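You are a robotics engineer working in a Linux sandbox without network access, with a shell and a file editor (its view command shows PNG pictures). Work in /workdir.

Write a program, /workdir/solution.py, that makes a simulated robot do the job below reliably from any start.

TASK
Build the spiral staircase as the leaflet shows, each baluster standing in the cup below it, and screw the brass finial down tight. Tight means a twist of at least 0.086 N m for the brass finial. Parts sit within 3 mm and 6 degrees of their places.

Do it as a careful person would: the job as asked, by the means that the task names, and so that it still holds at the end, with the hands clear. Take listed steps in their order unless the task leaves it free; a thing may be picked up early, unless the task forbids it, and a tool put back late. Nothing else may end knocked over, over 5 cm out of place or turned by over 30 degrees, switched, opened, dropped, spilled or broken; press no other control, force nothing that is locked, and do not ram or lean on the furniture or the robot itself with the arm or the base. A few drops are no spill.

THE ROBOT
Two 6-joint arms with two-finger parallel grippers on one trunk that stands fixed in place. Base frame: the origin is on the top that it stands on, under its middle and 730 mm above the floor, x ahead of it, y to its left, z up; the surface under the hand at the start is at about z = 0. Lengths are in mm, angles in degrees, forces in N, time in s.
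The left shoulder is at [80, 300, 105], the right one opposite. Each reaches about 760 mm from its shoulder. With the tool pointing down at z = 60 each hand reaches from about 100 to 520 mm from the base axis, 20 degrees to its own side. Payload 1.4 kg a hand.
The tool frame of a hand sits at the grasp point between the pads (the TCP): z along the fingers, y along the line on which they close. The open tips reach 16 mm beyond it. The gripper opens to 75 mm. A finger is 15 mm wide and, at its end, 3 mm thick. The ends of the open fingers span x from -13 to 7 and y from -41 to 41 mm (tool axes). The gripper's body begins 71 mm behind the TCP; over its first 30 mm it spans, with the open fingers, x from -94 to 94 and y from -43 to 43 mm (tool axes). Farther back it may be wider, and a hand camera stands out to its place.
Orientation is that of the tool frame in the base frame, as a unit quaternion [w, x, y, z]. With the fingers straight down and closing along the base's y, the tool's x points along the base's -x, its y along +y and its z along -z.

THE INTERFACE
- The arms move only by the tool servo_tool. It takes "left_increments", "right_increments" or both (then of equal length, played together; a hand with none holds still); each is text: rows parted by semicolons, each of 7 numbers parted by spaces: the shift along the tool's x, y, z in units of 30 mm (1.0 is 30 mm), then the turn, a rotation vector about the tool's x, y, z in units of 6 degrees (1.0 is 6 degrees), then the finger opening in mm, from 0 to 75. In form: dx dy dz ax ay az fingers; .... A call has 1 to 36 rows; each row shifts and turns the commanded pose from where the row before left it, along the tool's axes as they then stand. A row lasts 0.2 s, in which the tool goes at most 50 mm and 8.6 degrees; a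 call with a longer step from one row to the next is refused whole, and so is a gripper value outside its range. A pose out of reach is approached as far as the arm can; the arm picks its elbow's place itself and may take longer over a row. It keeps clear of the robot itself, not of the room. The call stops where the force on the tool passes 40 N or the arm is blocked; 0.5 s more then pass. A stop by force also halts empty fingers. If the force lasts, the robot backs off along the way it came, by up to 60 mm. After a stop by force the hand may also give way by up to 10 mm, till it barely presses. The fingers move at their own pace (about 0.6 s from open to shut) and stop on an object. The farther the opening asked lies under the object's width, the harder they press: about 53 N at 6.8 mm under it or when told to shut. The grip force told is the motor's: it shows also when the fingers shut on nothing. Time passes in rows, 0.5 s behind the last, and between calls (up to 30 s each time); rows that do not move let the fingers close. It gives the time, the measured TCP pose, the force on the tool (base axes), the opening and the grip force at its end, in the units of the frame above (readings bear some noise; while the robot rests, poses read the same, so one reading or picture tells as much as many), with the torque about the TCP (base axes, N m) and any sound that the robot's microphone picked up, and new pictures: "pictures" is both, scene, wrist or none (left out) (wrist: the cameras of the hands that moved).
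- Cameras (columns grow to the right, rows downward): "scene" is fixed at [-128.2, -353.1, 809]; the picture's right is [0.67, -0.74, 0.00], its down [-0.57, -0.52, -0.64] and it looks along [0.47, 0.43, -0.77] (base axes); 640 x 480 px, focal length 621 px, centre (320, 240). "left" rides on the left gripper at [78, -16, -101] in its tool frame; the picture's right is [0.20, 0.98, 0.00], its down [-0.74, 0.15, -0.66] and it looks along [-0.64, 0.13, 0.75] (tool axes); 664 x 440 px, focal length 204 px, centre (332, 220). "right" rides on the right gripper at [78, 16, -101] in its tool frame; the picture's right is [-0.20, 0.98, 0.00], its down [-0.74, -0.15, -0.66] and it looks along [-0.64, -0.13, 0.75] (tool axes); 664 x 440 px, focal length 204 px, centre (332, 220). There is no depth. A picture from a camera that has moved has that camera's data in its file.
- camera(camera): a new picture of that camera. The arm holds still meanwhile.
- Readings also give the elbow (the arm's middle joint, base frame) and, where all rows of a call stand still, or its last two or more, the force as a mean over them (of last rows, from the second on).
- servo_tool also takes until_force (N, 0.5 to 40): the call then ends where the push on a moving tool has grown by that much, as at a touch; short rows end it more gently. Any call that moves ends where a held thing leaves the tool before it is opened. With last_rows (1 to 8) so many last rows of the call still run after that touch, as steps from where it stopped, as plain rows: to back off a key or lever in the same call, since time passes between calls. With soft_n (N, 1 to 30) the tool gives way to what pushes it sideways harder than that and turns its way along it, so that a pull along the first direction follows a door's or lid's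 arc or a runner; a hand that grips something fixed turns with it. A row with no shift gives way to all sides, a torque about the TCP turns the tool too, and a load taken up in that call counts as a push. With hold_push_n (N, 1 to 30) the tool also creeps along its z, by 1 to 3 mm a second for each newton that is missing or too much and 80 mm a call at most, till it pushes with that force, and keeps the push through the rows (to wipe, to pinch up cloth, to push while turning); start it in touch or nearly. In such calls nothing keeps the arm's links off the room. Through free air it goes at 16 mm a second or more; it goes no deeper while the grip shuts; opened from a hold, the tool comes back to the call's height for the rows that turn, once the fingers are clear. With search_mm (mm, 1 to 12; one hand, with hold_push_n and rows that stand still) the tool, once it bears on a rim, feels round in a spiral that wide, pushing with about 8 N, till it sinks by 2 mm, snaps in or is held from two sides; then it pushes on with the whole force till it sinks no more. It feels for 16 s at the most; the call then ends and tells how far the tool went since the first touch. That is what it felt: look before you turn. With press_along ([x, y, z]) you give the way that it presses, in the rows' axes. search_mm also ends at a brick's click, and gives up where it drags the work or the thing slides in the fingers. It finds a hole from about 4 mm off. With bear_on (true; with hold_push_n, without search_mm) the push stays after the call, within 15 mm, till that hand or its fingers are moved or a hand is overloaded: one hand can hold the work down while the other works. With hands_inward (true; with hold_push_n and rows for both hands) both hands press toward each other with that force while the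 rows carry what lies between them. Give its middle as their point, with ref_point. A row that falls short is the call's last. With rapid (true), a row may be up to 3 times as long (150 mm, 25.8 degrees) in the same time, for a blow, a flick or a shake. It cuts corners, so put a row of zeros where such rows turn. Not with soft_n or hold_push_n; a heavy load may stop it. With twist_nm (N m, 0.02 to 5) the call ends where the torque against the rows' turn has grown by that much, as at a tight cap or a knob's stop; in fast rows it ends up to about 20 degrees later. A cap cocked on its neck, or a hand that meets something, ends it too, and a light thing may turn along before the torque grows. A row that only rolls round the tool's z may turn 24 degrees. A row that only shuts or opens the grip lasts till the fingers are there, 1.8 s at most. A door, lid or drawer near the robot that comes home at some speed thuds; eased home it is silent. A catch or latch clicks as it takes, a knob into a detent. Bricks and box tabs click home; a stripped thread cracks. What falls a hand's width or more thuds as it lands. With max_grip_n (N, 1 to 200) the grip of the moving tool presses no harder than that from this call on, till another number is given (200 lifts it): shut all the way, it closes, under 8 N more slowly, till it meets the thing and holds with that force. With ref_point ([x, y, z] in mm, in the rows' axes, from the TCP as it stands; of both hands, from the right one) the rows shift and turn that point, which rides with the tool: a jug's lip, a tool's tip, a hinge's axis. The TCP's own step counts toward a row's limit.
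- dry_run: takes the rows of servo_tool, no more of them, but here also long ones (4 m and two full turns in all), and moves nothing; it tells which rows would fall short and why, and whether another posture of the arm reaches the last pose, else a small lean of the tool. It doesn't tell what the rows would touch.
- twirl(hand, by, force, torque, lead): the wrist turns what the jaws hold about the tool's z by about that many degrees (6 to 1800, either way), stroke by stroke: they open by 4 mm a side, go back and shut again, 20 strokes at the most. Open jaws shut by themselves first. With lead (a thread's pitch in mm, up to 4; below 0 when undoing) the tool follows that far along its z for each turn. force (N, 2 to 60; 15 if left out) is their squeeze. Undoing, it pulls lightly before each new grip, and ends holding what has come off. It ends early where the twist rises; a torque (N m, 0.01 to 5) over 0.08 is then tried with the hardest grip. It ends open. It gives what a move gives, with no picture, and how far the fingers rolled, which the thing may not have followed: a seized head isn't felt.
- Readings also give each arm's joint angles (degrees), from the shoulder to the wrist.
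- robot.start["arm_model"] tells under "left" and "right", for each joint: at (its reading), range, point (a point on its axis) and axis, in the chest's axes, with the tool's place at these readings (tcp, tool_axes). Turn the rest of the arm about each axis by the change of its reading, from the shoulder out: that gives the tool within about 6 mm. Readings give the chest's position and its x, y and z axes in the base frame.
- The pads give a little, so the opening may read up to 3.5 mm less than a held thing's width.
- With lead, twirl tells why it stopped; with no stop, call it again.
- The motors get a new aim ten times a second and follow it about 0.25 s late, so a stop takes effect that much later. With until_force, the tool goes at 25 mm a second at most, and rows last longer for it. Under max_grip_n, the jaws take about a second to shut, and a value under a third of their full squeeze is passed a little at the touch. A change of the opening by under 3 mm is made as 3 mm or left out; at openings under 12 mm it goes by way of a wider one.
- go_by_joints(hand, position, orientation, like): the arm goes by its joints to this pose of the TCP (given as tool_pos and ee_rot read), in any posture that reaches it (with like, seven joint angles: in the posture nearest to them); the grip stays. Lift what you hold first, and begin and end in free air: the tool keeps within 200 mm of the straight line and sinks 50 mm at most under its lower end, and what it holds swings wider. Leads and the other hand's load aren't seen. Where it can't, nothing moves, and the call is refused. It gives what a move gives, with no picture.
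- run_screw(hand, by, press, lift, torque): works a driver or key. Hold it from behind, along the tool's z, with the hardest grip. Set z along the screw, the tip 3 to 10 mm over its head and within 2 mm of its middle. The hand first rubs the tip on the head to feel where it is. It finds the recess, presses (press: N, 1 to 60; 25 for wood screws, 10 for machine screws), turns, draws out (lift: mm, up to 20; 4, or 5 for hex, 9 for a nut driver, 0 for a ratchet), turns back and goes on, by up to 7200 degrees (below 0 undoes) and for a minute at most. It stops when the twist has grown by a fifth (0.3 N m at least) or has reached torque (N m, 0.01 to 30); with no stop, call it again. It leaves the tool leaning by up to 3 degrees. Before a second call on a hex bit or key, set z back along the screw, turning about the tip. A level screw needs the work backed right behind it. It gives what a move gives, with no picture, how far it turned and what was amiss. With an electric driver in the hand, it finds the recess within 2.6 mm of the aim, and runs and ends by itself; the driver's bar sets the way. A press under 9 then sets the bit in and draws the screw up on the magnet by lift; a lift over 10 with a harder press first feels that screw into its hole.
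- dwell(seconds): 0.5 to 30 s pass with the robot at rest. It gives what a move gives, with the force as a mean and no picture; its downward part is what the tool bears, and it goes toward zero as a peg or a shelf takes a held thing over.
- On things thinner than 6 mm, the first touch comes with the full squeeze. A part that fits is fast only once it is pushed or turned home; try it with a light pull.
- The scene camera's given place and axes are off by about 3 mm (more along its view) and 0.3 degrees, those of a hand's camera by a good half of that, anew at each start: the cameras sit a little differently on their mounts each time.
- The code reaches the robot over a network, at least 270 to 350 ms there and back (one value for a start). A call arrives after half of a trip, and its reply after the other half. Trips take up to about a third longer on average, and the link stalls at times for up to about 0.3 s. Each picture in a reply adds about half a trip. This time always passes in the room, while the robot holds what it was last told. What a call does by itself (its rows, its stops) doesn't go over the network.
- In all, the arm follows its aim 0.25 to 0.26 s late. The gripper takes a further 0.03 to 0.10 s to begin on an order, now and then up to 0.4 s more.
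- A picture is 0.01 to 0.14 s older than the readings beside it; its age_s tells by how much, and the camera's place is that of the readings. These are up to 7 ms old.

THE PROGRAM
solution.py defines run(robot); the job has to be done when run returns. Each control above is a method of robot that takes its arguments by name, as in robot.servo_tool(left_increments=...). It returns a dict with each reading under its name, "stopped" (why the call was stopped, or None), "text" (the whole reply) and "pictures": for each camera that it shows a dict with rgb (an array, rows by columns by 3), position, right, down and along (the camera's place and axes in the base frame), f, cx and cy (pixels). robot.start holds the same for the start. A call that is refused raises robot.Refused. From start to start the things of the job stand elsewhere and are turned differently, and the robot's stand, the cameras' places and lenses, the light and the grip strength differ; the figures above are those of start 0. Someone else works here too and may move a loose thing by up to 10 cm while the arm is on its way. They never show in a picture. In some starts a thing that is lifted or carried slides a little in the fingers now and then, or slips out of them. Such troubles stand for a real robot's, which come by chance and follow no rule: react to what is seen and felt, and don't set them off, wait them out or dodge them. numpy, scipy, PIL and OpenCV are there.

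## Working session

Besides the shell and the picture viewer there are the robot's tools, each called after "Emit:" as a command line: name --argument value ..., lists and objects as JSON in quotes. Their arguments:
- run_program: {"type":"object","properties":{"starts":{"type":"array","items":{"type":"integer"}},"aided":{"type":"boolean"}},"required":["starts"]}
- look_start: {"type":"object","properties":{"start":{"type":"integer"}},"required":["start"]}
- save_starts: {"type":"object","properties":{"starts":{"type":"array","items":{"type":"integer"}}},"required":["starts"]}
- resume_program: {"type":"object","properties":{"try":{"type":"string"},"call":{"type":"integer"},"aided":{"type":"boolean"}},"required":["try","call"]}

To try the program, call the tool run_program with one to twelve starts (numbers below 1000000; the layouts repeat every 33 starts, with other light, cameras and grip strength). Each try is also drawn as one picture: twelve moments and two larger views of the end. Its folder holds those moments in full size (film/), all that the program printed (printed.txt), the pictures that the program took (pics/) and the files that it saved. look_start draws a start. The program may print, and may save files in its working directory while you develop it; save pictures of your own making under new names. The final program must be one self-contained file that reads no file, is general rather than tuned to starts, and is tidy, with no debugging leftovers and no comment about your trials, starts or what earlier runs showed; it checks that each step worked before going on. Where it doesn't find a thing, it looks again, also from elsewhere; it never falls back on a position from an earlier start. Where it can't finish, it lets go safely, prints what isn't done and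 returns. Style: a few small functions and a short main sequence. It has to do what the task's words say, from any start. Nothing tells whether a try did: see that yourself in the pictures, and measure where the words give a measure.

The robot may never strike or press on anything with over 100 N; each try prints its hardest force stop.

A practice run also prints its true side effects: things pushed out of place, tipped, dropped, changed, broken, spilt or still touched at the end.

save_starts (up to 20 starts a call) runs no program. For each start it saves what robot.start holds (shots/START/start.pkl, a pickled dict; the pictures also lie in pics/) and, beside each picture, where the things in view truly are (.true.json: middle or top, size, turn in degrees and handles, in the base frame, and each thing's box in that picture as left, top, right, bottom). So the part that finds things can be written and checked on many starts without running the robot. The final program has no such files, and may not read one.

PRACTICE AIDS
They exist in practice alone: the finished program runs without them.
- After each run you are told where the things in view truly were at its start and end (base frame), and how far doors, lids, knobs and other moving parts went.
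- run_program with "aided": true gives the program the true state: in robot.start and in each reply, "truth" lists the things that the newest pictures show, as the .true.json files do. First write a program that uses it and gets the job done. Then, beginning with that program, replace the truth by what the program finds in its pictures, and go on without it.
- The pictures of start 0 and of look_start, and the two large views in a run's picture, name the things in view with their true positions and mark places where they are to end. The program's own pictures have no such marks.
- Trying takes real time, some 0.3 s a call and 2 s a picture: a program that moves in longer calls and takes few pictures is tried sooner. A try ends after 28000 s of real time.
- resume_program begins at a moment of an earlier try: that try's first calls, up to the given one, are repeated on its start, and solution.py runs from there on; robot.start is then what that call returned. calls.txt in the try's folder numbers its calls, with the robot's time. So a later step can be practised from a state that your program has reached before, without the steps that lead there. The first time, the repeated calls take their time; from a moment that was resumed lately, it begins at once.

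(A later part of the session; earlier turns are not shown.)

```bash
cd /workdir; grep -H Trouble runs/040_start*/log.txt | cut -c1-170; tail -30 runs/040_start6/log.txt | cut -c1-220
```

```text
runs/040_start0/log.txt: 470  1310 Trouble: the right arm was stopped: stopped in row 11 (right hand): the held thing left the tool; the commanded pose is now the measure
runs/040_start0/log.txt: 736  2054 Trouble: the finial is not where it should be.
runs/040_start0/log.txt: 816  2269 Trouble: the finial is not where it was.
runs/040_start0/log.txt: 929  2585 Trouble: a finial is nowhere to be seen.
runs/040_start0/log.txt:1022  2836 Trouble: a finial is nowhere to be seen.
runs/040_start0/log.txt:1114  3082 Trouble: a finial is nowhere to be seen.
runs/040_start0/log.txt:1207  3337 Trouble: a finial is nowhere to be seen.
runs/040_start0/log.txt:1297  3589 Trouble: the finial has slipped from the left hand.
runs/040_start0/log.txt:1379  3814 Trouble: the finial is not where it was.
runs/040_start0/log.txt:1472  4067 Trouble: a finial is nowhere to be seen.
runs/040_start0/log.txt:1551  4281 Trouble: the finial is not where it was.
runs/040_start0/log.txt:1661  4571 Trouble: a finial is nowhere to be seen.
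runs/040_start1/log.txt: 519  1410 Trouble: the left arm was stopped: stopped in row 1 (left hand): the force on the tool passed its limit at 43 N (the readings are from 
runs/040_start1/log.txt: 540  1472 Trouble: the tread has slipped from the left hand.
runs/040_start1/log.txt: 603  1640 Trouble: the tread has slipped from the left hand.
runs/040_start11/log.txt: 443  1209 Trouble: the tread lies askew in the fingers.
runs/040_start11/log.txt: 645  1774 Trouble: the finial has slipped from the left hand.
runs/040_start11/log.txt: 657  1805 Trouble: something is in the way of the left hand.
runs/040_start11/log.txt: 671  1843 Trouble: something is in the way of the left hand.
runs/040_start11/log.txt: 686  1883 Trouble: the left arm was stopped: stopped in row 1 (left hand): the held thing left the tool; the commanded pose is now the measured 
runs/040_start11/log.txt: 694  1898 Trouble: the left arm cannot reach a pose.
runs/040_start11/log.txt: 708  1934 Trouble: the finial has slipped from the left hand.
runs/040_start11/log.txt: 727  1986 Trouble: the finial has slipped from the left hand.
runs/040_start14/log.txt: 386  1066 Trouble: row 1 steps farther than a row can; nothing moved.
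runs/040_start14/log.txt: 496  1359 Trouble: the tread has slipped from the left hand.
runs/040_start21/log.txt: 629  1745 Trouble: the tread has turned in the fingers.
runs/040_start4/log.txt: 122   359 Trouble: the newel post has turned in the fingers.
runs/040_start4/log.txt: 473  1373 Trouble: the left arm finds no free way.
runs/040_start5/log.txt: 462  1313 Trouble: the base is not where it should be.
runs/040_start5/log.txt: 474  1344 Trouble: the base is not where it should be.
runs/040_start8/log.txt: 365  1038 Trouble: the tread has slipped from the left hand.
runs/040_start8/log.txt: 381  1077 Trouble: the tread has slipped from the left hand.
runs/040_start8/log.txt: 400  1126 Trouble: the tread has slipped from the left hand.
runs/040_start8/log.txt: 526  1508 Trouble: the tread is not where it should be.
runs/040_start8/log.txt: 568  1657 Trouble: the tread is not where it was.
runs/040_start8/log.txt: 663  1965 Trouble: a tread is nowhere to be seen.
runs/040_start8/log.txt: 755  2246 Trouble: the tread sticks on the pole.
runs/040_start8/log.txt: 774  2303 Trouble: the tread sticks on the pole.
runs/040_start8/log.txt: 783  2321 Trouble: the tread has turned in the fingers.
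runs/040_start8/log.txt: 789  2338 Trouble: the tread has turned in the fingers.
runs/040_start8/log.txt: 810  2399 Trouble: the tread has slipped from the left hand.
runs/040_start8/log.txt: 909  2713 Trouble: a tread is nowhere to be seen.
runs/040_start9/log.txt: 313   834 Trouble: the tread lies askew in the fingers.
runs/040_start9/log.txt: 442  1197 Trouble: the tread sticks on the pole.
runs/040_start9/log.txt: 570  1555 Trouble: neither hand can get at the next tread.
runs/040_start9/log.txt: 590  1607 Trouble: neither hand can get at the next tread.
runs/040_start9/log.txt: 621  1705 Trouble: the right arm cannot reach a pose.
  99   276    found; missing ['tread']
 111   313    found; missing ['tread']
 124   348    found; missing ['tread']
 127   361   !! servo_tool None {'left hand out of reach, approached as far as the arm can': 'row 31 (row 31: the arm would meet the other arm; short by 3.0 mm and 1.0 degrees)'}
 127   361 Not done: it found no way there; nothing moved.
 127   361 Traceback (most recent call last):
  File "solution.py", line 2055, in run
    else: _run(REC)
          ~~~~^^^^^
  File "solution.py", line 1952, in run
    room.park(arm)
    ~~~~~~~~~^^^^^
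  File "solution.py", line 978, in park
    self.travel(arm, goal)
    ~~~~~~~~~~~^^^^^^^^^^^
  File "solution.py", line 969, in travel
    arm.anchor()
    ~~~~~~~~~~^^
  File "solution.py", line 716, in anchor
    self.reply = self.robot.go_by_joints(hand=self.name, position=pose[:3, 3].tolist(), orientation=quaternion_of(pose))
                 ~~~~~~~~~~~~~~~~~~~~~~~^^^^^^^^^^^^^^^^^^^^^^^^^^^^^^^^^^^^^^^^^^^^^^^^^^^^^^^^^^^^^^^^^^^^^^^^^^^^^^^^
  File "solution.py", line 1963, in f
    out=getattr(s.r,k)(**kw); s.n+=1; s.last=out if 'time_s' in out else s.last
           ~~~~~~~~~~~~^^
Refused: it found no way there; nothing moved
```

```bash
cd /workdir && cat src/c_arm.py src/d_room.py
```

```text
# ---------------------------------------------------------------- arms

FRICTION = np.array([0.45, 0.75, 1.0, 1.1, 0.7, 0.7])  # degrees by which each joint trails its command
SHAKE = FRICTION * [1, 1, -1, 1, 1, 1]


def shaken(path, strength=1.2):
    """A path with a light shake, which keeps the joints from sticking."""
    return [*(joints + strength * (-1) ** (i // 2) * SHAKE for i, joints in enumerate(path)), path[-1]]


class Arm:
    """One arm. Poses are true ones: `bias` corrects the joint readings, `stand` the place of its foot."""

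    def __init__(self, robot, name):
        self.robot, self.name, self.side = robot, name, 1 if name == "left" else -1
        self.root = np.array([60, 300 * self.side, 0])
        self.reply, self.opening, self.mishaps = robot.start, 75.0, 0
        self.threaded = False  # whether what it holds is on the pole or in its socket
        self.load = self.hold = None  # the part in the hand, with its pose in the tool's frame, and the grip on it
        self.grasp = np.eye(4)  # that pose as it was first measured
        self.bias, self.stand, self.droop = np.zeros(6), np.eye(4), np.zeros(6)
        self.aim = self.sent = self.reading()
        self.mount = self.given_mount = inv(self.pose()) @ camera_pose(robot.start["pictures"][name])

    def reading(self):
        return np.delete(self.reply[self.name + "_joint angles"], 2)

    def width(self):
        return self.reply[self.name + "_opening"]

    def holding(self):
        return self.hold is not None and max(2, self.hold.width - 4) < self.width() < self.hold.width + 4

    def rehold(self):
        """Counts the grip as a new one if the part has turned in the fingers."""
        if self.load and norm(rotation(self.hold.pose @ self.load.pose)) > 5:
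            self.hold = Grip(inv(self.load.pose), self.hold.width, self.hold.cost)

    def frames(self, joints):
        return [self.stand @ frame for frame in links(self.side, joints + self.bias)]

    def pose(self):
        return self.frames(self.reading())[-1]

    def goal(self):
        return self.frames(self.aim)[-1]

    def lag(self):
        """By how much the tool stays above its goal."""
        return (self.pose() - self.goal())[2, 3]

    def tips(self, pose):
        """How high the fingertips are at a tool pose."""
        return place(pose, hand_solids(self.opening)[0].corners)[:, 2].min()

    def solve(self, poses):
        return inverse(self.side, inv(self.stand) @ poses) - self.bias

    def anchor(self):
        """Ties the robot's commanded pose to the aim kept here."""
        self.sent, self.droop = np.clip(self.aim, LOWEST + 0.5, HIGHEST - 0.5), np.zeros(6)
        pose = forward(self.side, self.sent)
        self.reply = self.robot.go_by_joints(hand=self.name, position=pose[:3, 3].tolist(), orientation=quaternion_of(pose))

    def follow(self, path, **options):
        """Moves through joint positions, one to a row."""
        for first in range(0, len(path), 36):
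            part = np.array(path[first:first + 36])
            sent = np.clip(part - self.droop, LOWEST + 0.5, HIGHEST - 0.5)
            poses = forward(self.side, [self.sent, *sent])
            rows = [[*step[:3, 3] / 30, *rotation(step) / 6, self.opening] for step in inv(poses[:-1]) @ poses[1:]]
            text = ";".join(" ".join(f"{value:.6f}" for value in row) for row in rows)
            self.reply = self.robot.servo_tool(**{self.name + "_increments": text}, **options)
            self.aim, self.sent = part[-1], sent[-1]
            if self.reply["stopped"] or any("reach" in key for key in self.reply):
                self.aim = self.sent = self.reading()
                raise Trouble(f"the {self.name} arm was stopped: {self.reply['stopped'] or 'out of reach'}")
            if self.load and not self.holding():
                raise Trouble(f"the {self.load.kind.name} has slipped from the {self.name} hand")

    def swing(self, start, end, step=35.0):
        """The rows of a straight way in joint space."""
        for count in range(1, 200):
            path = np.linspace(start, end, count + 1)
            poses = forward(self.side, path)
            if all(norm(move[:3, 3]) <= step and norm(rotation(move)) <= 7 for move in inv(poses[:-1]) @ poses[1:]):
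                break
        return list(path[1:])

    def checked(self, path):
        if slack(np.array(path)).min() < -1.5:
            raise Trouble(f"the {self.name} arm cannot reach a pose")
        return list(path)

    def rows(self, poses):
        return self.checked(self.solve(poses))

    def line(self, pose, step=10.0, angle=4.0):
        """The rows of a straight way in space."""
        return self.rows(between(self.goal(), pose, step, angle))

    def settle(self, path=(), strength=1.5):
        """Follows the path, then frees the joints from their friction with a fading shake."""
        end = path[-1] if len(path) else self.aim
        sizes = np.repeat(np.linspace(strength, 0.6, 6) * (-1) ** np.arange(6), 2)
        self.follow([*path, *(end + size * SHAKE for size in sizes), end])

    def tremble(self, path, strength=1.2):
        self.settle(shaken(path, strength), strength)

    def trim(self, tolerance=2.0):
        """Makes up for the sag of the joints, in free air."""
        for _ in range(2):
            if norm((self.pose() - self.goal())[:3, 3]) > tolerance:
                self.droop = np.clip(self.droop + 0.7 * (self.reading() - self.aim), -1.5, 1.5)
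                self.settle()

    def reach(self, pose, tolerance=2.0):
        """Goes straight to a pose through free air."""
        start = self.goal()
        self.settle(self.line(pose))
        if norm((self.pose() - pose)[:3, 3]) > 16:
            self.settle(self.line(start))
            raise Trouble(f"something is in the way of the {self.name} hand")
        self.trim(tolerance)

    def grip(self, opening, force=200):
        self.opening = opening
        self.follow([self.aim], max_grip_n=force)

    def look(self):
        view = View(self.robot.camera(camera=self.name)["pictures"][self.name])
        view.arm, view.joints, view.opening = self, self.reading(), round(self.width())
        return self.place_view(view)

    def place_view(self, view):
        pose = self.frames(view.joints)[-1]
        view.pose, view.hand = pose @ self.mount, [(hand_solids(view.opening), pose)]
        return view


def calibrate(arm, sightings, bases):
    """Corrects an arm's model by its (joints, base in the camera, index into bases) sightings.

    The first pose of the base stays as it is. Gives the others refined, and how badly it all agrees."""
    joints, seen, indices = (np.array(column) for column in zip(*sightings))
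    doubt = np.r_[np.repeat([2.5, 1.5, 0.2, 20, 1], [6, 3, 3, 3, 2]), np.tile([30, 30, 2, 1, 1, 10], len(bases) - 1)]

    def apply(x):
        arm.bias, arm.mount = x[:6].copy(), arm.given_mount @ shift(*x[6:9]) @ turn(*x[9:12])
        arm.stand = shift(*x[12:15]) @ about(arm.root, turn(*x[15:17]))
        return np.array([bases[0], *(base @ shift(*by[:3]) @ turn(*by[3:]) for base, by in zip(bases[1:], x[17:].reshape(-1, 6)))])

    def misses(x):
        poses = apply(x)[indices] @ inv(arm.mount @ seen)
        return np.r_[np.ravel(arm.solve(poses) - joints) / 0.15, x / doubt]

    fit = least_squares(misses, 0 * doubt, loss="soft_l1", x_scale=doubt, max_nfev=40)
    return list(apply(fit.x)), fit.cost


# ---------------------------------------------------------------- keeping clear of things

LINK_BEADS = [[(-20, 0, -75, 48), (0, 0, 0, 52)],
              [(0, 0, -205, 42), (0, 0, -150, 36), (0, 0, -100, 36), (0, 0, -55, 48), (0, 0, 0, 58)],
              [(-205, 0, -15, 50), (-155, 0, 0, 36), (-105, 0, 0, 36), (-55, 0, 0, 42), (0, 0, 0, 60)],
              [(-44, 0, -125, 42), (-44, 0, -170, 42), (-105, 0, -168, 48)]]
HAND_BEADS = [(-44, 0, -85, 66), (-22, 0, -45, 60), (0, 0, 0, 44)]
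MAST = np.vstack([(0, 0, 15, 50), (0, 0, 60, 50), string((-10, 0, 100), (-110, 0, 520), 42, 35)])
BEHIND = string((-215, -500, 185), (-215, 700, 185), 70, 50)  # where an elbow would meet what stands behind the robot


def arm_beads(arm, joints):
    """Beads round an arm's links and its camera (the last four), and the tool's pose."""
    frames = arm.frames(joints)
    camera = [(x, -18 * arm.side, -116, radius) for x, radius in ((10, 12), (35, 12), (60, 12), (90, 24))]
    groups = [place(frame, beads) for frame, beads in zip(frames, LINK_BEADS)]
    return np.concatenate([*groups, place(frames[-1], camera)], -2), frames[-1]


def bead_gaps(beads, others):
    """For each set of beads, the narrowest gap to the other beads."""
    beads, others = np.float32(beads), np.float32(others)
    squares = ((beads[..., :3] ** 2).sum(-1)[..., None] + (others[..., None, :, :3] ** 2).sum(-1)
               - 2 * beads[..., :3] @ np.swapaxes(others[..., :3], -1, -2))
    return ((np.sqrt(abs(squares)) - others[..., None, :, 3]).min(-1) - beads[..., 3]).min(-1)


def plane_gaps(beads, planes):
    """For each set of beads, the narrowest gap to the convex body that the planes bound."""
    planes = np.asarray(planes, float)
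    return ((beads[..., :3] @ planes[:, :3].T + planes[:, 3]).max(-1) - beads[..., 3]).min(-1)


def hand_gaps(beads, poses, opening):
    """For each tool pose and its set of beads, the narrowest gap between them and the hand."""
    local = place(inv(poses), beads)
    rows, columns = np.nonzero((abs(local[..., :3] - [-44, 0, -60]) - local[..., 3:] < [72, 75, 96]).all(-1))
    gaps = np.full(len(poses), 40.0)
    for solid in hand_solids(opening):
        np.minimum.at(gaps, rows, plane_gaps(local[rows, columns, None], solid.planes))
    return gaps


def widening(gaps):
    """The gaps that a way has to keep as it leaves its first position, however narrow that is."""
    first, steps = np.minimum(gaps[0], max(gaps[0].min(), 3)), np.arange(len(gaps))[:, None]
    return np.minimum(np.minimum(np.maximum(first, 3) + 8 * steps / steps[-1], first + 2 * steps) - 1, 14)


def trail(before, end):
    """The chain of nodes that a shortest-path search found to the end."""
    return [end] if before[end] < 0 else [*trail(before, before[end]), end]


class Room:
    """The arms, and everything that they have to keep clear of."""

    def __init__(self, robot):
        self.robot, self.dice = robot, np.random.default_rng(0)
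        self.left, self.right = self.arms = Arm(robot, "left"), Arm(robot, "right")
        self.loose, self.built, self.walls, self.failures = [], [], [], Counter()
        self.margin = 3  # the least comfort that plans allow
        self.shunned = []  # beads round each space in which something may be that has not been found

    @property
    def base(self):
        return self.built[0].pose

    @property
    def parts(self):
        return self.built + self.loose

    def missing(self, kind):
        known = [*self.parts, *(arm.load for arm in self.arms if arm.load)]
        return ORDER.count(kind) - sum(part.kind is kind for part in known)

    def over_base(self, part):
        return abs(place(inv(self.base), part.middle())[:2]).max() < 75

    def scene(self):
        return View(self.robot.camera(camera="scene")["pictures"]["scene"])

    def move_base(self, pose):
        motion = pose @ inv(self.base)
        for part in self.built:
            part.pose = motion @ part.pose

    def next_seat(self, kind):
        """Where the next part belongs, and how far above that it meets the socket or the pole."""
        if kind is NEWEL:
            return self.base @ shift(*polar(REACH, SOCKET, 0)), 10.0
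        height = sum(part.kind.height for part in self.built[2:])
        return self.base @ shift(z=height) @ turn(z=FIRST_CUP + PITCH * len(self.built[2:])), POLE - height

    def gaps(self, arm, joints, opening=None, load=None, parts=None, floor=-8):
        """For each joint position, the gaps to all sorts of obstacles. load: a part with its pose in the tool's frame."""
        joints, opening = np.atleast_2d(joints), round(arm.opening if opening is None else opening)
        other = self.right if arm is self.left else self.left
        others, other_pose = arm_beads(other, other.aim)
        others = np.vstack([others, place(other_pose, HAND_BEADS), *([place(other_pose, other.load.beads())] if other.load else [])])
        things = np.vstack([place(arm.stand, MAST), place(arm.stand, BEHIND), others + [0, 0, 0, 15],
                            *(part.beads() for part in (self.parts if parts is None else parts))])
        corners = np.pad(np.vstack([solid.corners for solid in hand_solids(opening)]), ((0, 0), (0, 1)))
        gaps = np.full((len(joints), 4 + len(self.shunned) + len(self.walls)), -99.0)
        possible = np.flatnonzero(slack(joints) >= 0.5)
        for first in range(0, len(possible), 64):
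            beads, poses = arm_beads(arm, joints[possible[first:first + 64]])
            moving = beads[:, 2:] if load is None else np.hstack([beads[:, 2:], place(poses, load.beads())])
            outermost = np.hstack([moving, place(poses, corners)])
            gaps[possible[first:first + 64]] = np.transpose([
                *(np.minimum(bead_gaps(moving, group), hand_gaps(group, poses, opening)) for group in (things, *self.shunned)),
                np.minimum(bead_gaps(moving[:, 13:], beads[:, :6]), hand_gaps(beads[:, :6], poses, opening)) - 8,
                plane_gaps(outermost[:, 9:], [(0, 0, 1, -floor)]), plane_gaps(beads[:, 2:], [(0, 0, 1, -12)]),
                *(plane_gaps(outermost, wall) for wall in self.walls)])
        return gaps

    def clearance(self, arm, joints, **options):
        return self.gaps(arm, joints, **options).min(1)

    def comfort(self, arm, poses, **options):
        """For any array of tool poses, the lesser of the gap to other things and the play left in the joints."""
        joints = arm.solve(poses).reshape(-1, 6)
        return np.minimum(self.clearance(arm, joints, **options), 2 * slack(joints) - 4).reshape(np.shape(poses)[:-2])

    def route(self, arm, goal, floor, extra, leeway):
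        """Joint positions by which straight moves lead to the goal, or None.

        extra: the number of additional stops near each end; leeway: by how much the gaps may be narrower than usual."""
        @lru_cache(maxsize=None)
        def free(i, j):
            way = np.linspace(stops[i], stops[j], int(abs(stops[i] - stops[j]).max() / 2.5) + 2)
            gaps = self.gaps(arm, way, load=arm.load, floor=floor)
            return (gaps + leeway >= np.minimum(widening(gaps), widening(gaps[::-1])[::-1])).all()

        stops = arm.solve([tool(arm.root + polar(radius, azimuth, z), azimuth, lean) for azimuth in range(-100, 101, 20)
                           for radius in (170, 250, 340, 430) for z, lean in ((160, 10), (240, 30), (320, 45), (270, 70))])
        for end in (arm.aim, goal) if extra else ():
            poses = [shift(*self.dice.normal(0, 0.4 * far, 3)) @ backed(arm.frames(end)[-1], far) for far in np.linspace(15, 90, extra)]
            stops = np.vstack([stops, arm.solve(poses), self.dice.normal(end, 14, (extra, 6))])
        stops = stops[self.clearance(arm, stops, load=arm.load, floor=floor) + 2 * leeway > 15]
        stops = np.clip([arm.aim, *stops, goal], LOWEST + 1, HIGHEST - 1)
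        lengths = norm(stops[:, None] - stops, axis=2) + 10
        for _ in range(600):
            way = trail(dijkstra(lengths, indices=0, return_predecessors=True)[1], len(stops) - 1)
            blocked = [leg for leg in zip(way, way[1:]) if not free(*leg)]
            if not blocked:
                return stops[way] if way[0] == 0 else None
            lengths[tuple(np.transpose(blocked))] = 0

    def travel(self, arm, goal, floor=20):
        """Takes the arm to a joint position and lets it come to rest there."""
        for extra, leeway in ((0, 0), (60, 0), (60, 3), (60, 6))[:2 + 2 * bool(arm.mishaps)]:
            route = self.route(arm, arm.checked([goal])[0], floor, extra, leeway)
            if route is not None:
                arm.anchor()
                return arm.settle([row for start, end in zip(route, route[1:]) for row in (*arm.swing(start, end), end)])
        raise Trouble(f"the {arm.name} arm finds no free way")

    def park(self, arm):
        """Folds an arm out of the other's way."""
        places = arm.solve([tool(arm.root + polar(180, arm.side * azimuth, 250), arm.side * azimuth, 35) for azimuth in (20, 0, -20)])
        goal = places[np.argmax(self.clearance(arm, places, load=arm.load) > 20)]
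        if abs(goal - arm.aim).max() > 1:
            self.travel(arm, goal)
```

```bash
cd /workdir && cat src/e_find.py src/f_survey.py
```

```text
# ---------------------------------------------------------------- finding things in pictures

def presence(views, points, layer, doubt=0.2):
    """How well the views agree that there is something of a colour at each point."""
    total = 0
    for view in views:
        weight = np.minimum(1.5 * view.focal / norm(points - view.eye, axis=-1, keepdims=True), 1.2) ** 2
        total = total + weight * view.marks_at(points)
    return total[..., layer] / (total[..., FREE] + doubt)


def woodiness(views, xs, ys):
    """How much like bare wood a rectangle of the table top looks, as rows of equal x."""
    return presence(views, np.stack(np.meshgrid(xs, ys, [0.0], indexing="ij"), -1)[:, :, 0], WOOD, 0.01)


def steepest(places, profile):
    """Where a profile falls most."""
    return places[6 + np.argmax(np.convolve(profile, np.repeat([-1, 1], 6), "valid"))]


def find_walls(views, base=None):
    """The wall at the left and, round the base, the two leaflets and the other kit, as convex bodies."""
    ys = np.arange(330.0, 1000, 4)
    across = woodiness(views, np.arange(120.0, 420, 10), ys).mean(0)
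    wall = ys[np.argmax(np.cumsum(across - np.percentile(across, 90) + 0.2))] - 8
    walls = [[(0, -1, 0, wall)]]
    if base is not None:
        x, y = base[:2, 3]
        xs = np.arange(x + 60, x + 290, 3)
        foot = min(steepest(xs, woodiness(views, xs, y + np.arange(side, side + 100, 5)).mean(1)) for side in (-80, 60)) - 5
        ys = wall - np.arange(390, 590, 3)
        end = steepest(ys, -woodiness(views, foot + np.arange(15, 40, 4), ys).mean(0))
        ys = wall - np.arange(590, 730, 4)
        kit = steepest(ys, woodiness(views, foot - np.arange(150, 290, 8), ys).mean(0))
        face = (-1, 0, 0.22, foot)
        walls += [[face, (0, -1, 0, end - 5), (0, 0, 1, -275)], [face, (0, 1, 0, 55 - kit)],
                  *([(0, 1, 0, aside - kit), (-1, 0, 0, foot - front), (0, 0, 1, -height)]
                    for aside, front, height in ((0, 310, 20), (8, 125, 88), (150, 310, 155)))]
    return walls


def see_base(view, built, least=20):
    """The base's pose in a view: of those that its tiles allow, the one that the green things on it fit; or None."""
    poses, corners = base_guesses(view)
    if corners < least:
        return None
    greens = np.vstack([polar(REACH, SOCKET, 6), polar(REACH, FIRST_CUP, 2),
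                        *(place(inv(built[0].pose) @ part.pose, part.kind.skeleton[:, :3]) for part in built[1:10])])
    scores = presence([view], place(np.array(poses), greens), GREEN, 0.01).mean(1)
    return track_base(view, poses[scores.argmax()])[0] if np.ptp(np.sort(scores)[-2:]) > 0.2 else None


def flat(base):
    return shift(*base[:2, 3], DECK) @ turn(z=bearing(base[:3, 0]))


def levelled(base):
    """The base's pose, set flat on the table unless it clearly is not."""
    return flat(base) if base[2, 2] > np.cos(np.radians(1.2)) else base


def spots(views, middle, extent, kind, height):
    """The places at some height over the table where a part's colour shows most."""
    steps = np.arange(-extent, extent, 3.0)
    grid = np.stack(np.meshgrid(middle[0] + steps, middle[1] + steps, [height]), -1)[:, :, 0]
    found = blur(presence(views, grid, kind.colour), 1)
    peaks = (found == cv2.dilate(found, np.ones((9, 9)))) & (found > 0.15)
    return grid[peaks][np.argsort(-found[peaks])]


def taken(room, points):
    """Which points lie in a part that is known already."""
    gaps = bead_gaps(np.pad(points.reshape(-1, 1, 3), ((0, 0), (0, 0), (0, 1))), np.vstack([part.beads() for part in room.parts]))
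    return gaps.reshape(points.shape[:-1]) < 3


def match(room, views, kind, origin, rests):
    """The pose near an origin in which a part's skeleton lies best on its colour, and how well."""
    poses = np.array([shift(*origin) @ joint_turns(2, np.arange(0, 360, 8)) @ rest for rest in rests]).reshape(-1, 4, 4)
    dice = np.random.default_rng(0)
    for size in (1, 1, 0.7, 0.5, 0.3, 0):
        points = place(poses, kind.skeleton[:, :3])
        scores = (presence(views, points, kind.colour) * ~taken(room, points)).mean(1)
        best = poses[np.argsort(-scores)[:4]]
        poses = np.array([*best, *(shift(*dice.normal(0, [2, 2, 1.5]) * size) @ pose
                                   @ about(kind.skeleton[0, :3], turn(*dice.normal(0, 3.5 * size, 3) * [1, 1, not kind.round]))
                                   for pose in best for _ in range(40 * (size > 0)))])
    return best[0], scores.max()


def either_way(kind, pose):
    """The pose and, for a finial that lies on the table, its reverse: from afar they look alike."""
    return [pose, pose @ about((0, 0, kind.height / 2), turn(x=180))][:1 + (kind is FINIAL and abs(pose[2, 2]) < 0.7)]


def verify(views, kind, pose, others=()):
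    """Refines a pose by the outline in the nearest views; also tells what share of the outline they show."""
    middle = place(pose, kind.skeleton[:, :3])
    clear = [view.marks_at(middle)[:, FREE].mean() ** 3 / norm(view.eye - middle[0]) for view in views]
    fits = [(view, *trace(view, kind.at_rest, pose, [3] * 6, 6, others)) for view in np.take(views, np.argsort(clear)[:-6:-1])]
    fits = [fit for fit in sorted(fits, key=lambda fit: -fit[2])[:3] if fit[2] > 0.2]
    if len(fits) < 2:
        return pose, 0.0
    pose = fuse([(view, 0, edges) for view, _, _, edges in fits], [pose], [[4, 4, 4, 5, 5, 5]])[0]
    return pose, np.mean([fit[2] for fit in fits])


def find_parts(room, views, middle, extent, fallen=False):
    """Adds to the room those of the missing parts that the views show. fallen: they may lie on any side."""
    for kind in (LANDING, TREAD, SLEEVE, NEWEL, FINIAL):
        standing = kind in (SLEEVE, NEWEL) and not fallen
        rests = kind.rests if fallen else kind.rests[:1] if standing else kind.rests[1:] if kind is FINIAL else kind.rests[:2]
        places = spots(views, middle, extent, kind, 35 if standing else 10) if room.missing(kind) else np.empty((0, 3))
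        outside = np.min([plane_gaps(np.pad(places, ((0, 0), (0, 1)))[:, None], wall) for wall in room.walls], 0) > 0
        places = places[outside & ~taken(room, places)][:8 if kind.round else 26]
        guesses = [match(room, views, kind, [*spot[:2], 2], rests) for spot in places]
        fits = [(*verify(views, kind, pose), score) for guess, score in guesses if score > (0.65 if kind is FINIAL else 0.3)
                for pose in either_way(kind, guess)]
        for pose, share, score in sorted(fits, key=lambda fit: -fit[1] - fit[2] / 2):
            grounded = -6 < place(pose, kind.corners)[:, 2].min() < 11 + DECK * room.over_base(Part(kind, pose))
            if room.missing(kind) and share > kind.share and grounded and taken(room, place(pose, kind.skeleton[:, :3])).mean() < 0.4:
                room.loose.append(Part(kind, pose))


# ---------------------------------------------------------------- looking round

HIGH = 75.0  # the hand keeps above this while it is not known where everything lies


def viewpoints(room, arm, target, near, far, floor):
    """Joint positions from which an arm's camera sees a point past its own fingers and what they hold."""
    poses, eye, wide = [], arm.mount[:3, 3], 40 if arm.load else 25
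    held = unit(arm.load.beads()[:, :3] - eye) if arm.load else np.empty((0, 3))
    for heading, lean, across, below, distance in room.dice.uniform([-70, 0, -wide, 8, near], [70, 75, wide, wide - 3, far], (900, 5)):
        hand, ray = tool((0, 0, 0), bearing(target - arm.root) + heading, lean), (turn(x=across) @ turn(y=-below))[:3, 2]
        if (held @ ray < 0.955).all() and hand[2, :3] @ ray < -0.33:
            poses.append(shift(*target - place(hand, eye + ray * distance)) @ hand)
    joints = arm.solve(np.reshape(poses, (-1, 4, 4)))
    return joints[(room.clearance(arm, joints, load=arm.load, floor=floor) > 28) & (slack(joints) > 4)]


def tour(room, arm, target, count):
    """Views of the place that target() tells, from postures as unlike each other as can be."""
    visited = [arm.aim]
    for _ in range(count):
        choices = viewpoints(room, arm, target(), 170, 400 if arm is room.left else 480, HIGH)
        if len(choices):
            visited.append(choices[np.argmax(norm(choices[:, None] - np.array(visited), axis=2).min(1))])
            with suppress(Trouble):
                room.travel(arm, visited[-1], HIGH)
                yield arm.look()


def sweep(room, arm, azimuths, views):
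    """Looks over the table from close to an arm's foot, minding the wall as it comes into view."""
    for azimuth in azimuths:
        room.walls = find_walls(views)
        goal = arm.solve(tool(arm.root + polar(160, azimuth, 195), azimuth, 12))
        with suppress(Trouble):
            if room.clearance(arm, goal)[0] > 20:
                room.travel(arm, goal, 150)
                views.append(arm.look())
    room.park(arm)


def study(room, arm, views, count):
    """Calibrates an arm on the base's tiles. The base may be moved meanwhile."""
    sightings, bases = [], [room.base]
    earlier = [view for view in views if view.arm is arm and arm is room.left]
    for view in chain(earlier, tour(room, arm, lambda: room.base[:3, 3], 2 * count)):
        views += [view] * (view not in views)
        seen = see_base(arm.place_view(view), room.built)
        if seen is not None:
            sighting = view.joints, inv(view.pose) @ seen
            alike = max(range(len(bases)), key=lambda i: (bases[i][:3, 0] @ seen[:3, 0] > 0.8, i))
            moved = calibrate(arm, [*sightings, (*sighting, len(bases))], [*bases, flat(seen)])
            stayed = calibrate(arm, [*sightings, (*sighting, alike)], bases)
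            index, bases = (len(bases), moved[0]) if moved[1] + 15 < stayed[1] else (alike, stayed[0])
            sightings.append((*sighting, index))
            bases = [flat(base) for base in calibrate(arm, sightings, bases)[0]]
            room.move_base(bases[index])
        if len(sightings) >= count and sightings[-1][2] == sightings[-2][2]:
            break
    room.park(arm)
    if len(sightings) < 2 and arm is room.left:
        raise Trouble("the left camera does not make out the base")


def rise(arm):
    """Lifts a hand straight up, then draws it in over everything."""
    arm.anchor()
    position = arm.pose()[:3, 3]
    outward = bearing(position - arm.root)
    arm.follow(arm.line(tool([*position[:2], 140], bearing(-arm.pose()[:3, 0]), 5)))
    arm.grip(20)
    arm.follow(arm.line(tool([*position[:2], 270], outward, 38), 25))
    arm.follow(arm.line(tool(arm.root + polar(180, outward, 270), outward, 38), 25))


def survey(room):
    """Finds the base, what stands round it and the loose parts, and calibrates both arms."""
    views = [room.scene(), room.left.look(), room.right.look()]
    for arm in room.arms:
        rise(arm)
    sweep(room, room.left, (0, 35, 70, -35, -70), views)
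    sweep(room, room.right, (60, 25, -10), views)
    base = next((seen for view in views for seen in [see_base(view, [])] if seen is not None), None)
    if base is None:
        raise Trouble("the base is nowhere to be seen")
    room.built.append(Part(BASE, flat(base)))
    views = views[1:]
    for arm, count in ((room.left, 10), (room.right, 5)):
        room.walls = find_walls([view.arm.place_view(view) for view in views], room.base)
        study(room, arm, views, count)
    room.walls = find_walls([view.arm.place_view(view) for view in views], room.base)
    for corner in ((250, -250), (-220, -50), (0, 220), (-150, -300), (0, 0)):
        find_parts(room, views, room.base[:2, 3], 450)
        if not any(room.missing(kind) for kind in ORDER):
            break
        views += look_round(room, room.base[:3, 3] + [*corner, 0], 3)


def look_round(room, target, count):
    """Views of a place by either hand: the left one, if that gets near enough."""
    views = []
    for arm in room.arms:
        if len(views) < count and (arm is room.right or norm(target - arm.root) < 600):
            if not arm.load:
                arm.grip(20)
            views += tour(room, arm, lambda: target, count)
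            room.park(arm)
    return views


def find_on_pole(room, views, kind):
    """Adds a part to the room if the views show it anywhere on the pole, or in its socket."""
    seat, entry = room.next_seat(kind)
    pose, _ = max((match(room, views, kind, place(seat, (0, 0, height)), kind.rests[:1]) for height in np.arange(0, entry, 5)),
                  key=lambda guess: guess[1])
    pose, share = verify(views, kind, pose, [(part.kind.solids, part.pose) for part in room.built[-4:]])
    off, height, _ = standing(seat, pose)
    if share > kind.share and off < 5.5 and height > -4:
        room.loose.append(Part(kind, pose))


def search(room, kind, last):
    """Looks for a missing part: on the pole, round where it last was, then all over the table."""
    for extent, corner in ((180, None), (450, (-200, 0)), (450, (0, -250)), (450, (0, 220)), (450, (220, -250))):
        target = np.array([*last[:2], 0]) if corner is None else room.base[:3, 3] + [*corner, 0]
        room.shunned = [place(room.base, string((0, 0, 20), (0, 0, POLE + 20), 66, 30))]
        views = look_round(room, target, 5)
        if views and kind is ORDER[len(room.built) - 1]:
            find_on_pole(room, views, kind)
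        for fallen in (False, True) if views else ():
            find_parts(room, views, target, extent, fallen)
        if not room.missing(kind):
            return
    raise Trouble(f"a {kind.name} is nowhere to be seen")


def relocate(room):
    """Finds the base anew."""
    room.shunned = [place(room.base, string((0, 0, 20), (0, 0, POLE), 90, 30))]
    for arm in room.arms:
        for view in tour(room, arm, lambda: room.base[:3, 3], 6):
            seen = see_base(view, room.built, 12)
            if seen is not None:
                return room.move_base(levelled(seen))
        room.park(arm)
    raise Trouble("the base is nowhere to be seen")
```

```bash
cd /workdir && cat tmp/lb.sh; head -60 runs/040_start6/log.txt | cut -c1-200; grep -n "" runs/040_start6/calls.txt | tail -8 | cut -c1-260
```

```text
#!/bin/sh
# lb.sh RUN fromcall tocall [width] [exclude]
awk -v a=$2 -v b=$3 '$1+0>=a && $1+0<=b && $1 ~ /^[0-9]+$/' runs/$1/log.txt | grep -v -E "${5:-steady  right|STEP}" | sed 's/ T\[[^]]*109\].*$//; s/  */ /g; s/\[ /[/g; s/ \]/]/g; s/^ *\([0-9]*\) [0-9]*/\1/; s/ base \[.*//; s/\.[0-9]\([] ]\)/\1/g; s/\.\([] ]\)/\1/g' | cut -c1-${4:-140}
  32    63 study  left .. 10
  66   164 study  right .. 5
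  87   224    found; missing ['tread']
  99   276    found; missing ['tread']
 111   313    found; missing ['tread']
 124   348    found; missing ['tread']
 127   361   !! servo_tool None {'left hand out of reach, approached as far as the arm can': 'row 31 (row 31: the arm would meet the other arm; short by 3.0 mm and 1.0 degrees)'}
 127   361 Not done: it found no way there; nothing moved.
 127   361 Traceback (most recent call last):
  File "solution.py", line 2055, in run
    else: _run(REC)
          ~~~~^^^^^
  File "solution.py", line 1952, in run
    room.park(arm)
    ~~~~~~~~~^^^^^
  File "solution.py", line 978, in park
    self.travel(arm, goal)
    ~~~~~~~~~~~^^^^^^^^^^^
  File "solution.py", line 969, in travel
    arm.anchor()
    ~~~~~~~~~~^^
  File "solution.py", line 716, in anchor
    self.reply = self.robot.go_by_joints(hand=self.name, position=pose[:3, 3].tolist(), orientation=quaternion_of(pose))
                 ~~~~~~~~~~~~~~~~~~~~~~~^^^^^^^^^^^^^^^^^^^^^^^^^^^^^^^^^^^^^^^^^^^^^^^^^^^^^^^^^^^^^^^^^^^^^^^^^^^^^^^^
  File "solution.py", line 1963, in f
    out=getattr(s.r,k)(**kw); s.n+=1; s.last=out if 'time_s' in out else s.last
           ~~~~~~~~~~~~^^
Refused: it found no way there; nothing moved

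120:120 336.6 s go_by_joints
121:121 341.8 s servo_tool
122:122 342.1 s camera
123:123 343.4 s go_by_joints
124:124 348.3 s servo_tool
125:125 353.0 s servo_tool
126:126 354.2 s go_by_joints
127:127 361.2 s servo_tool
```

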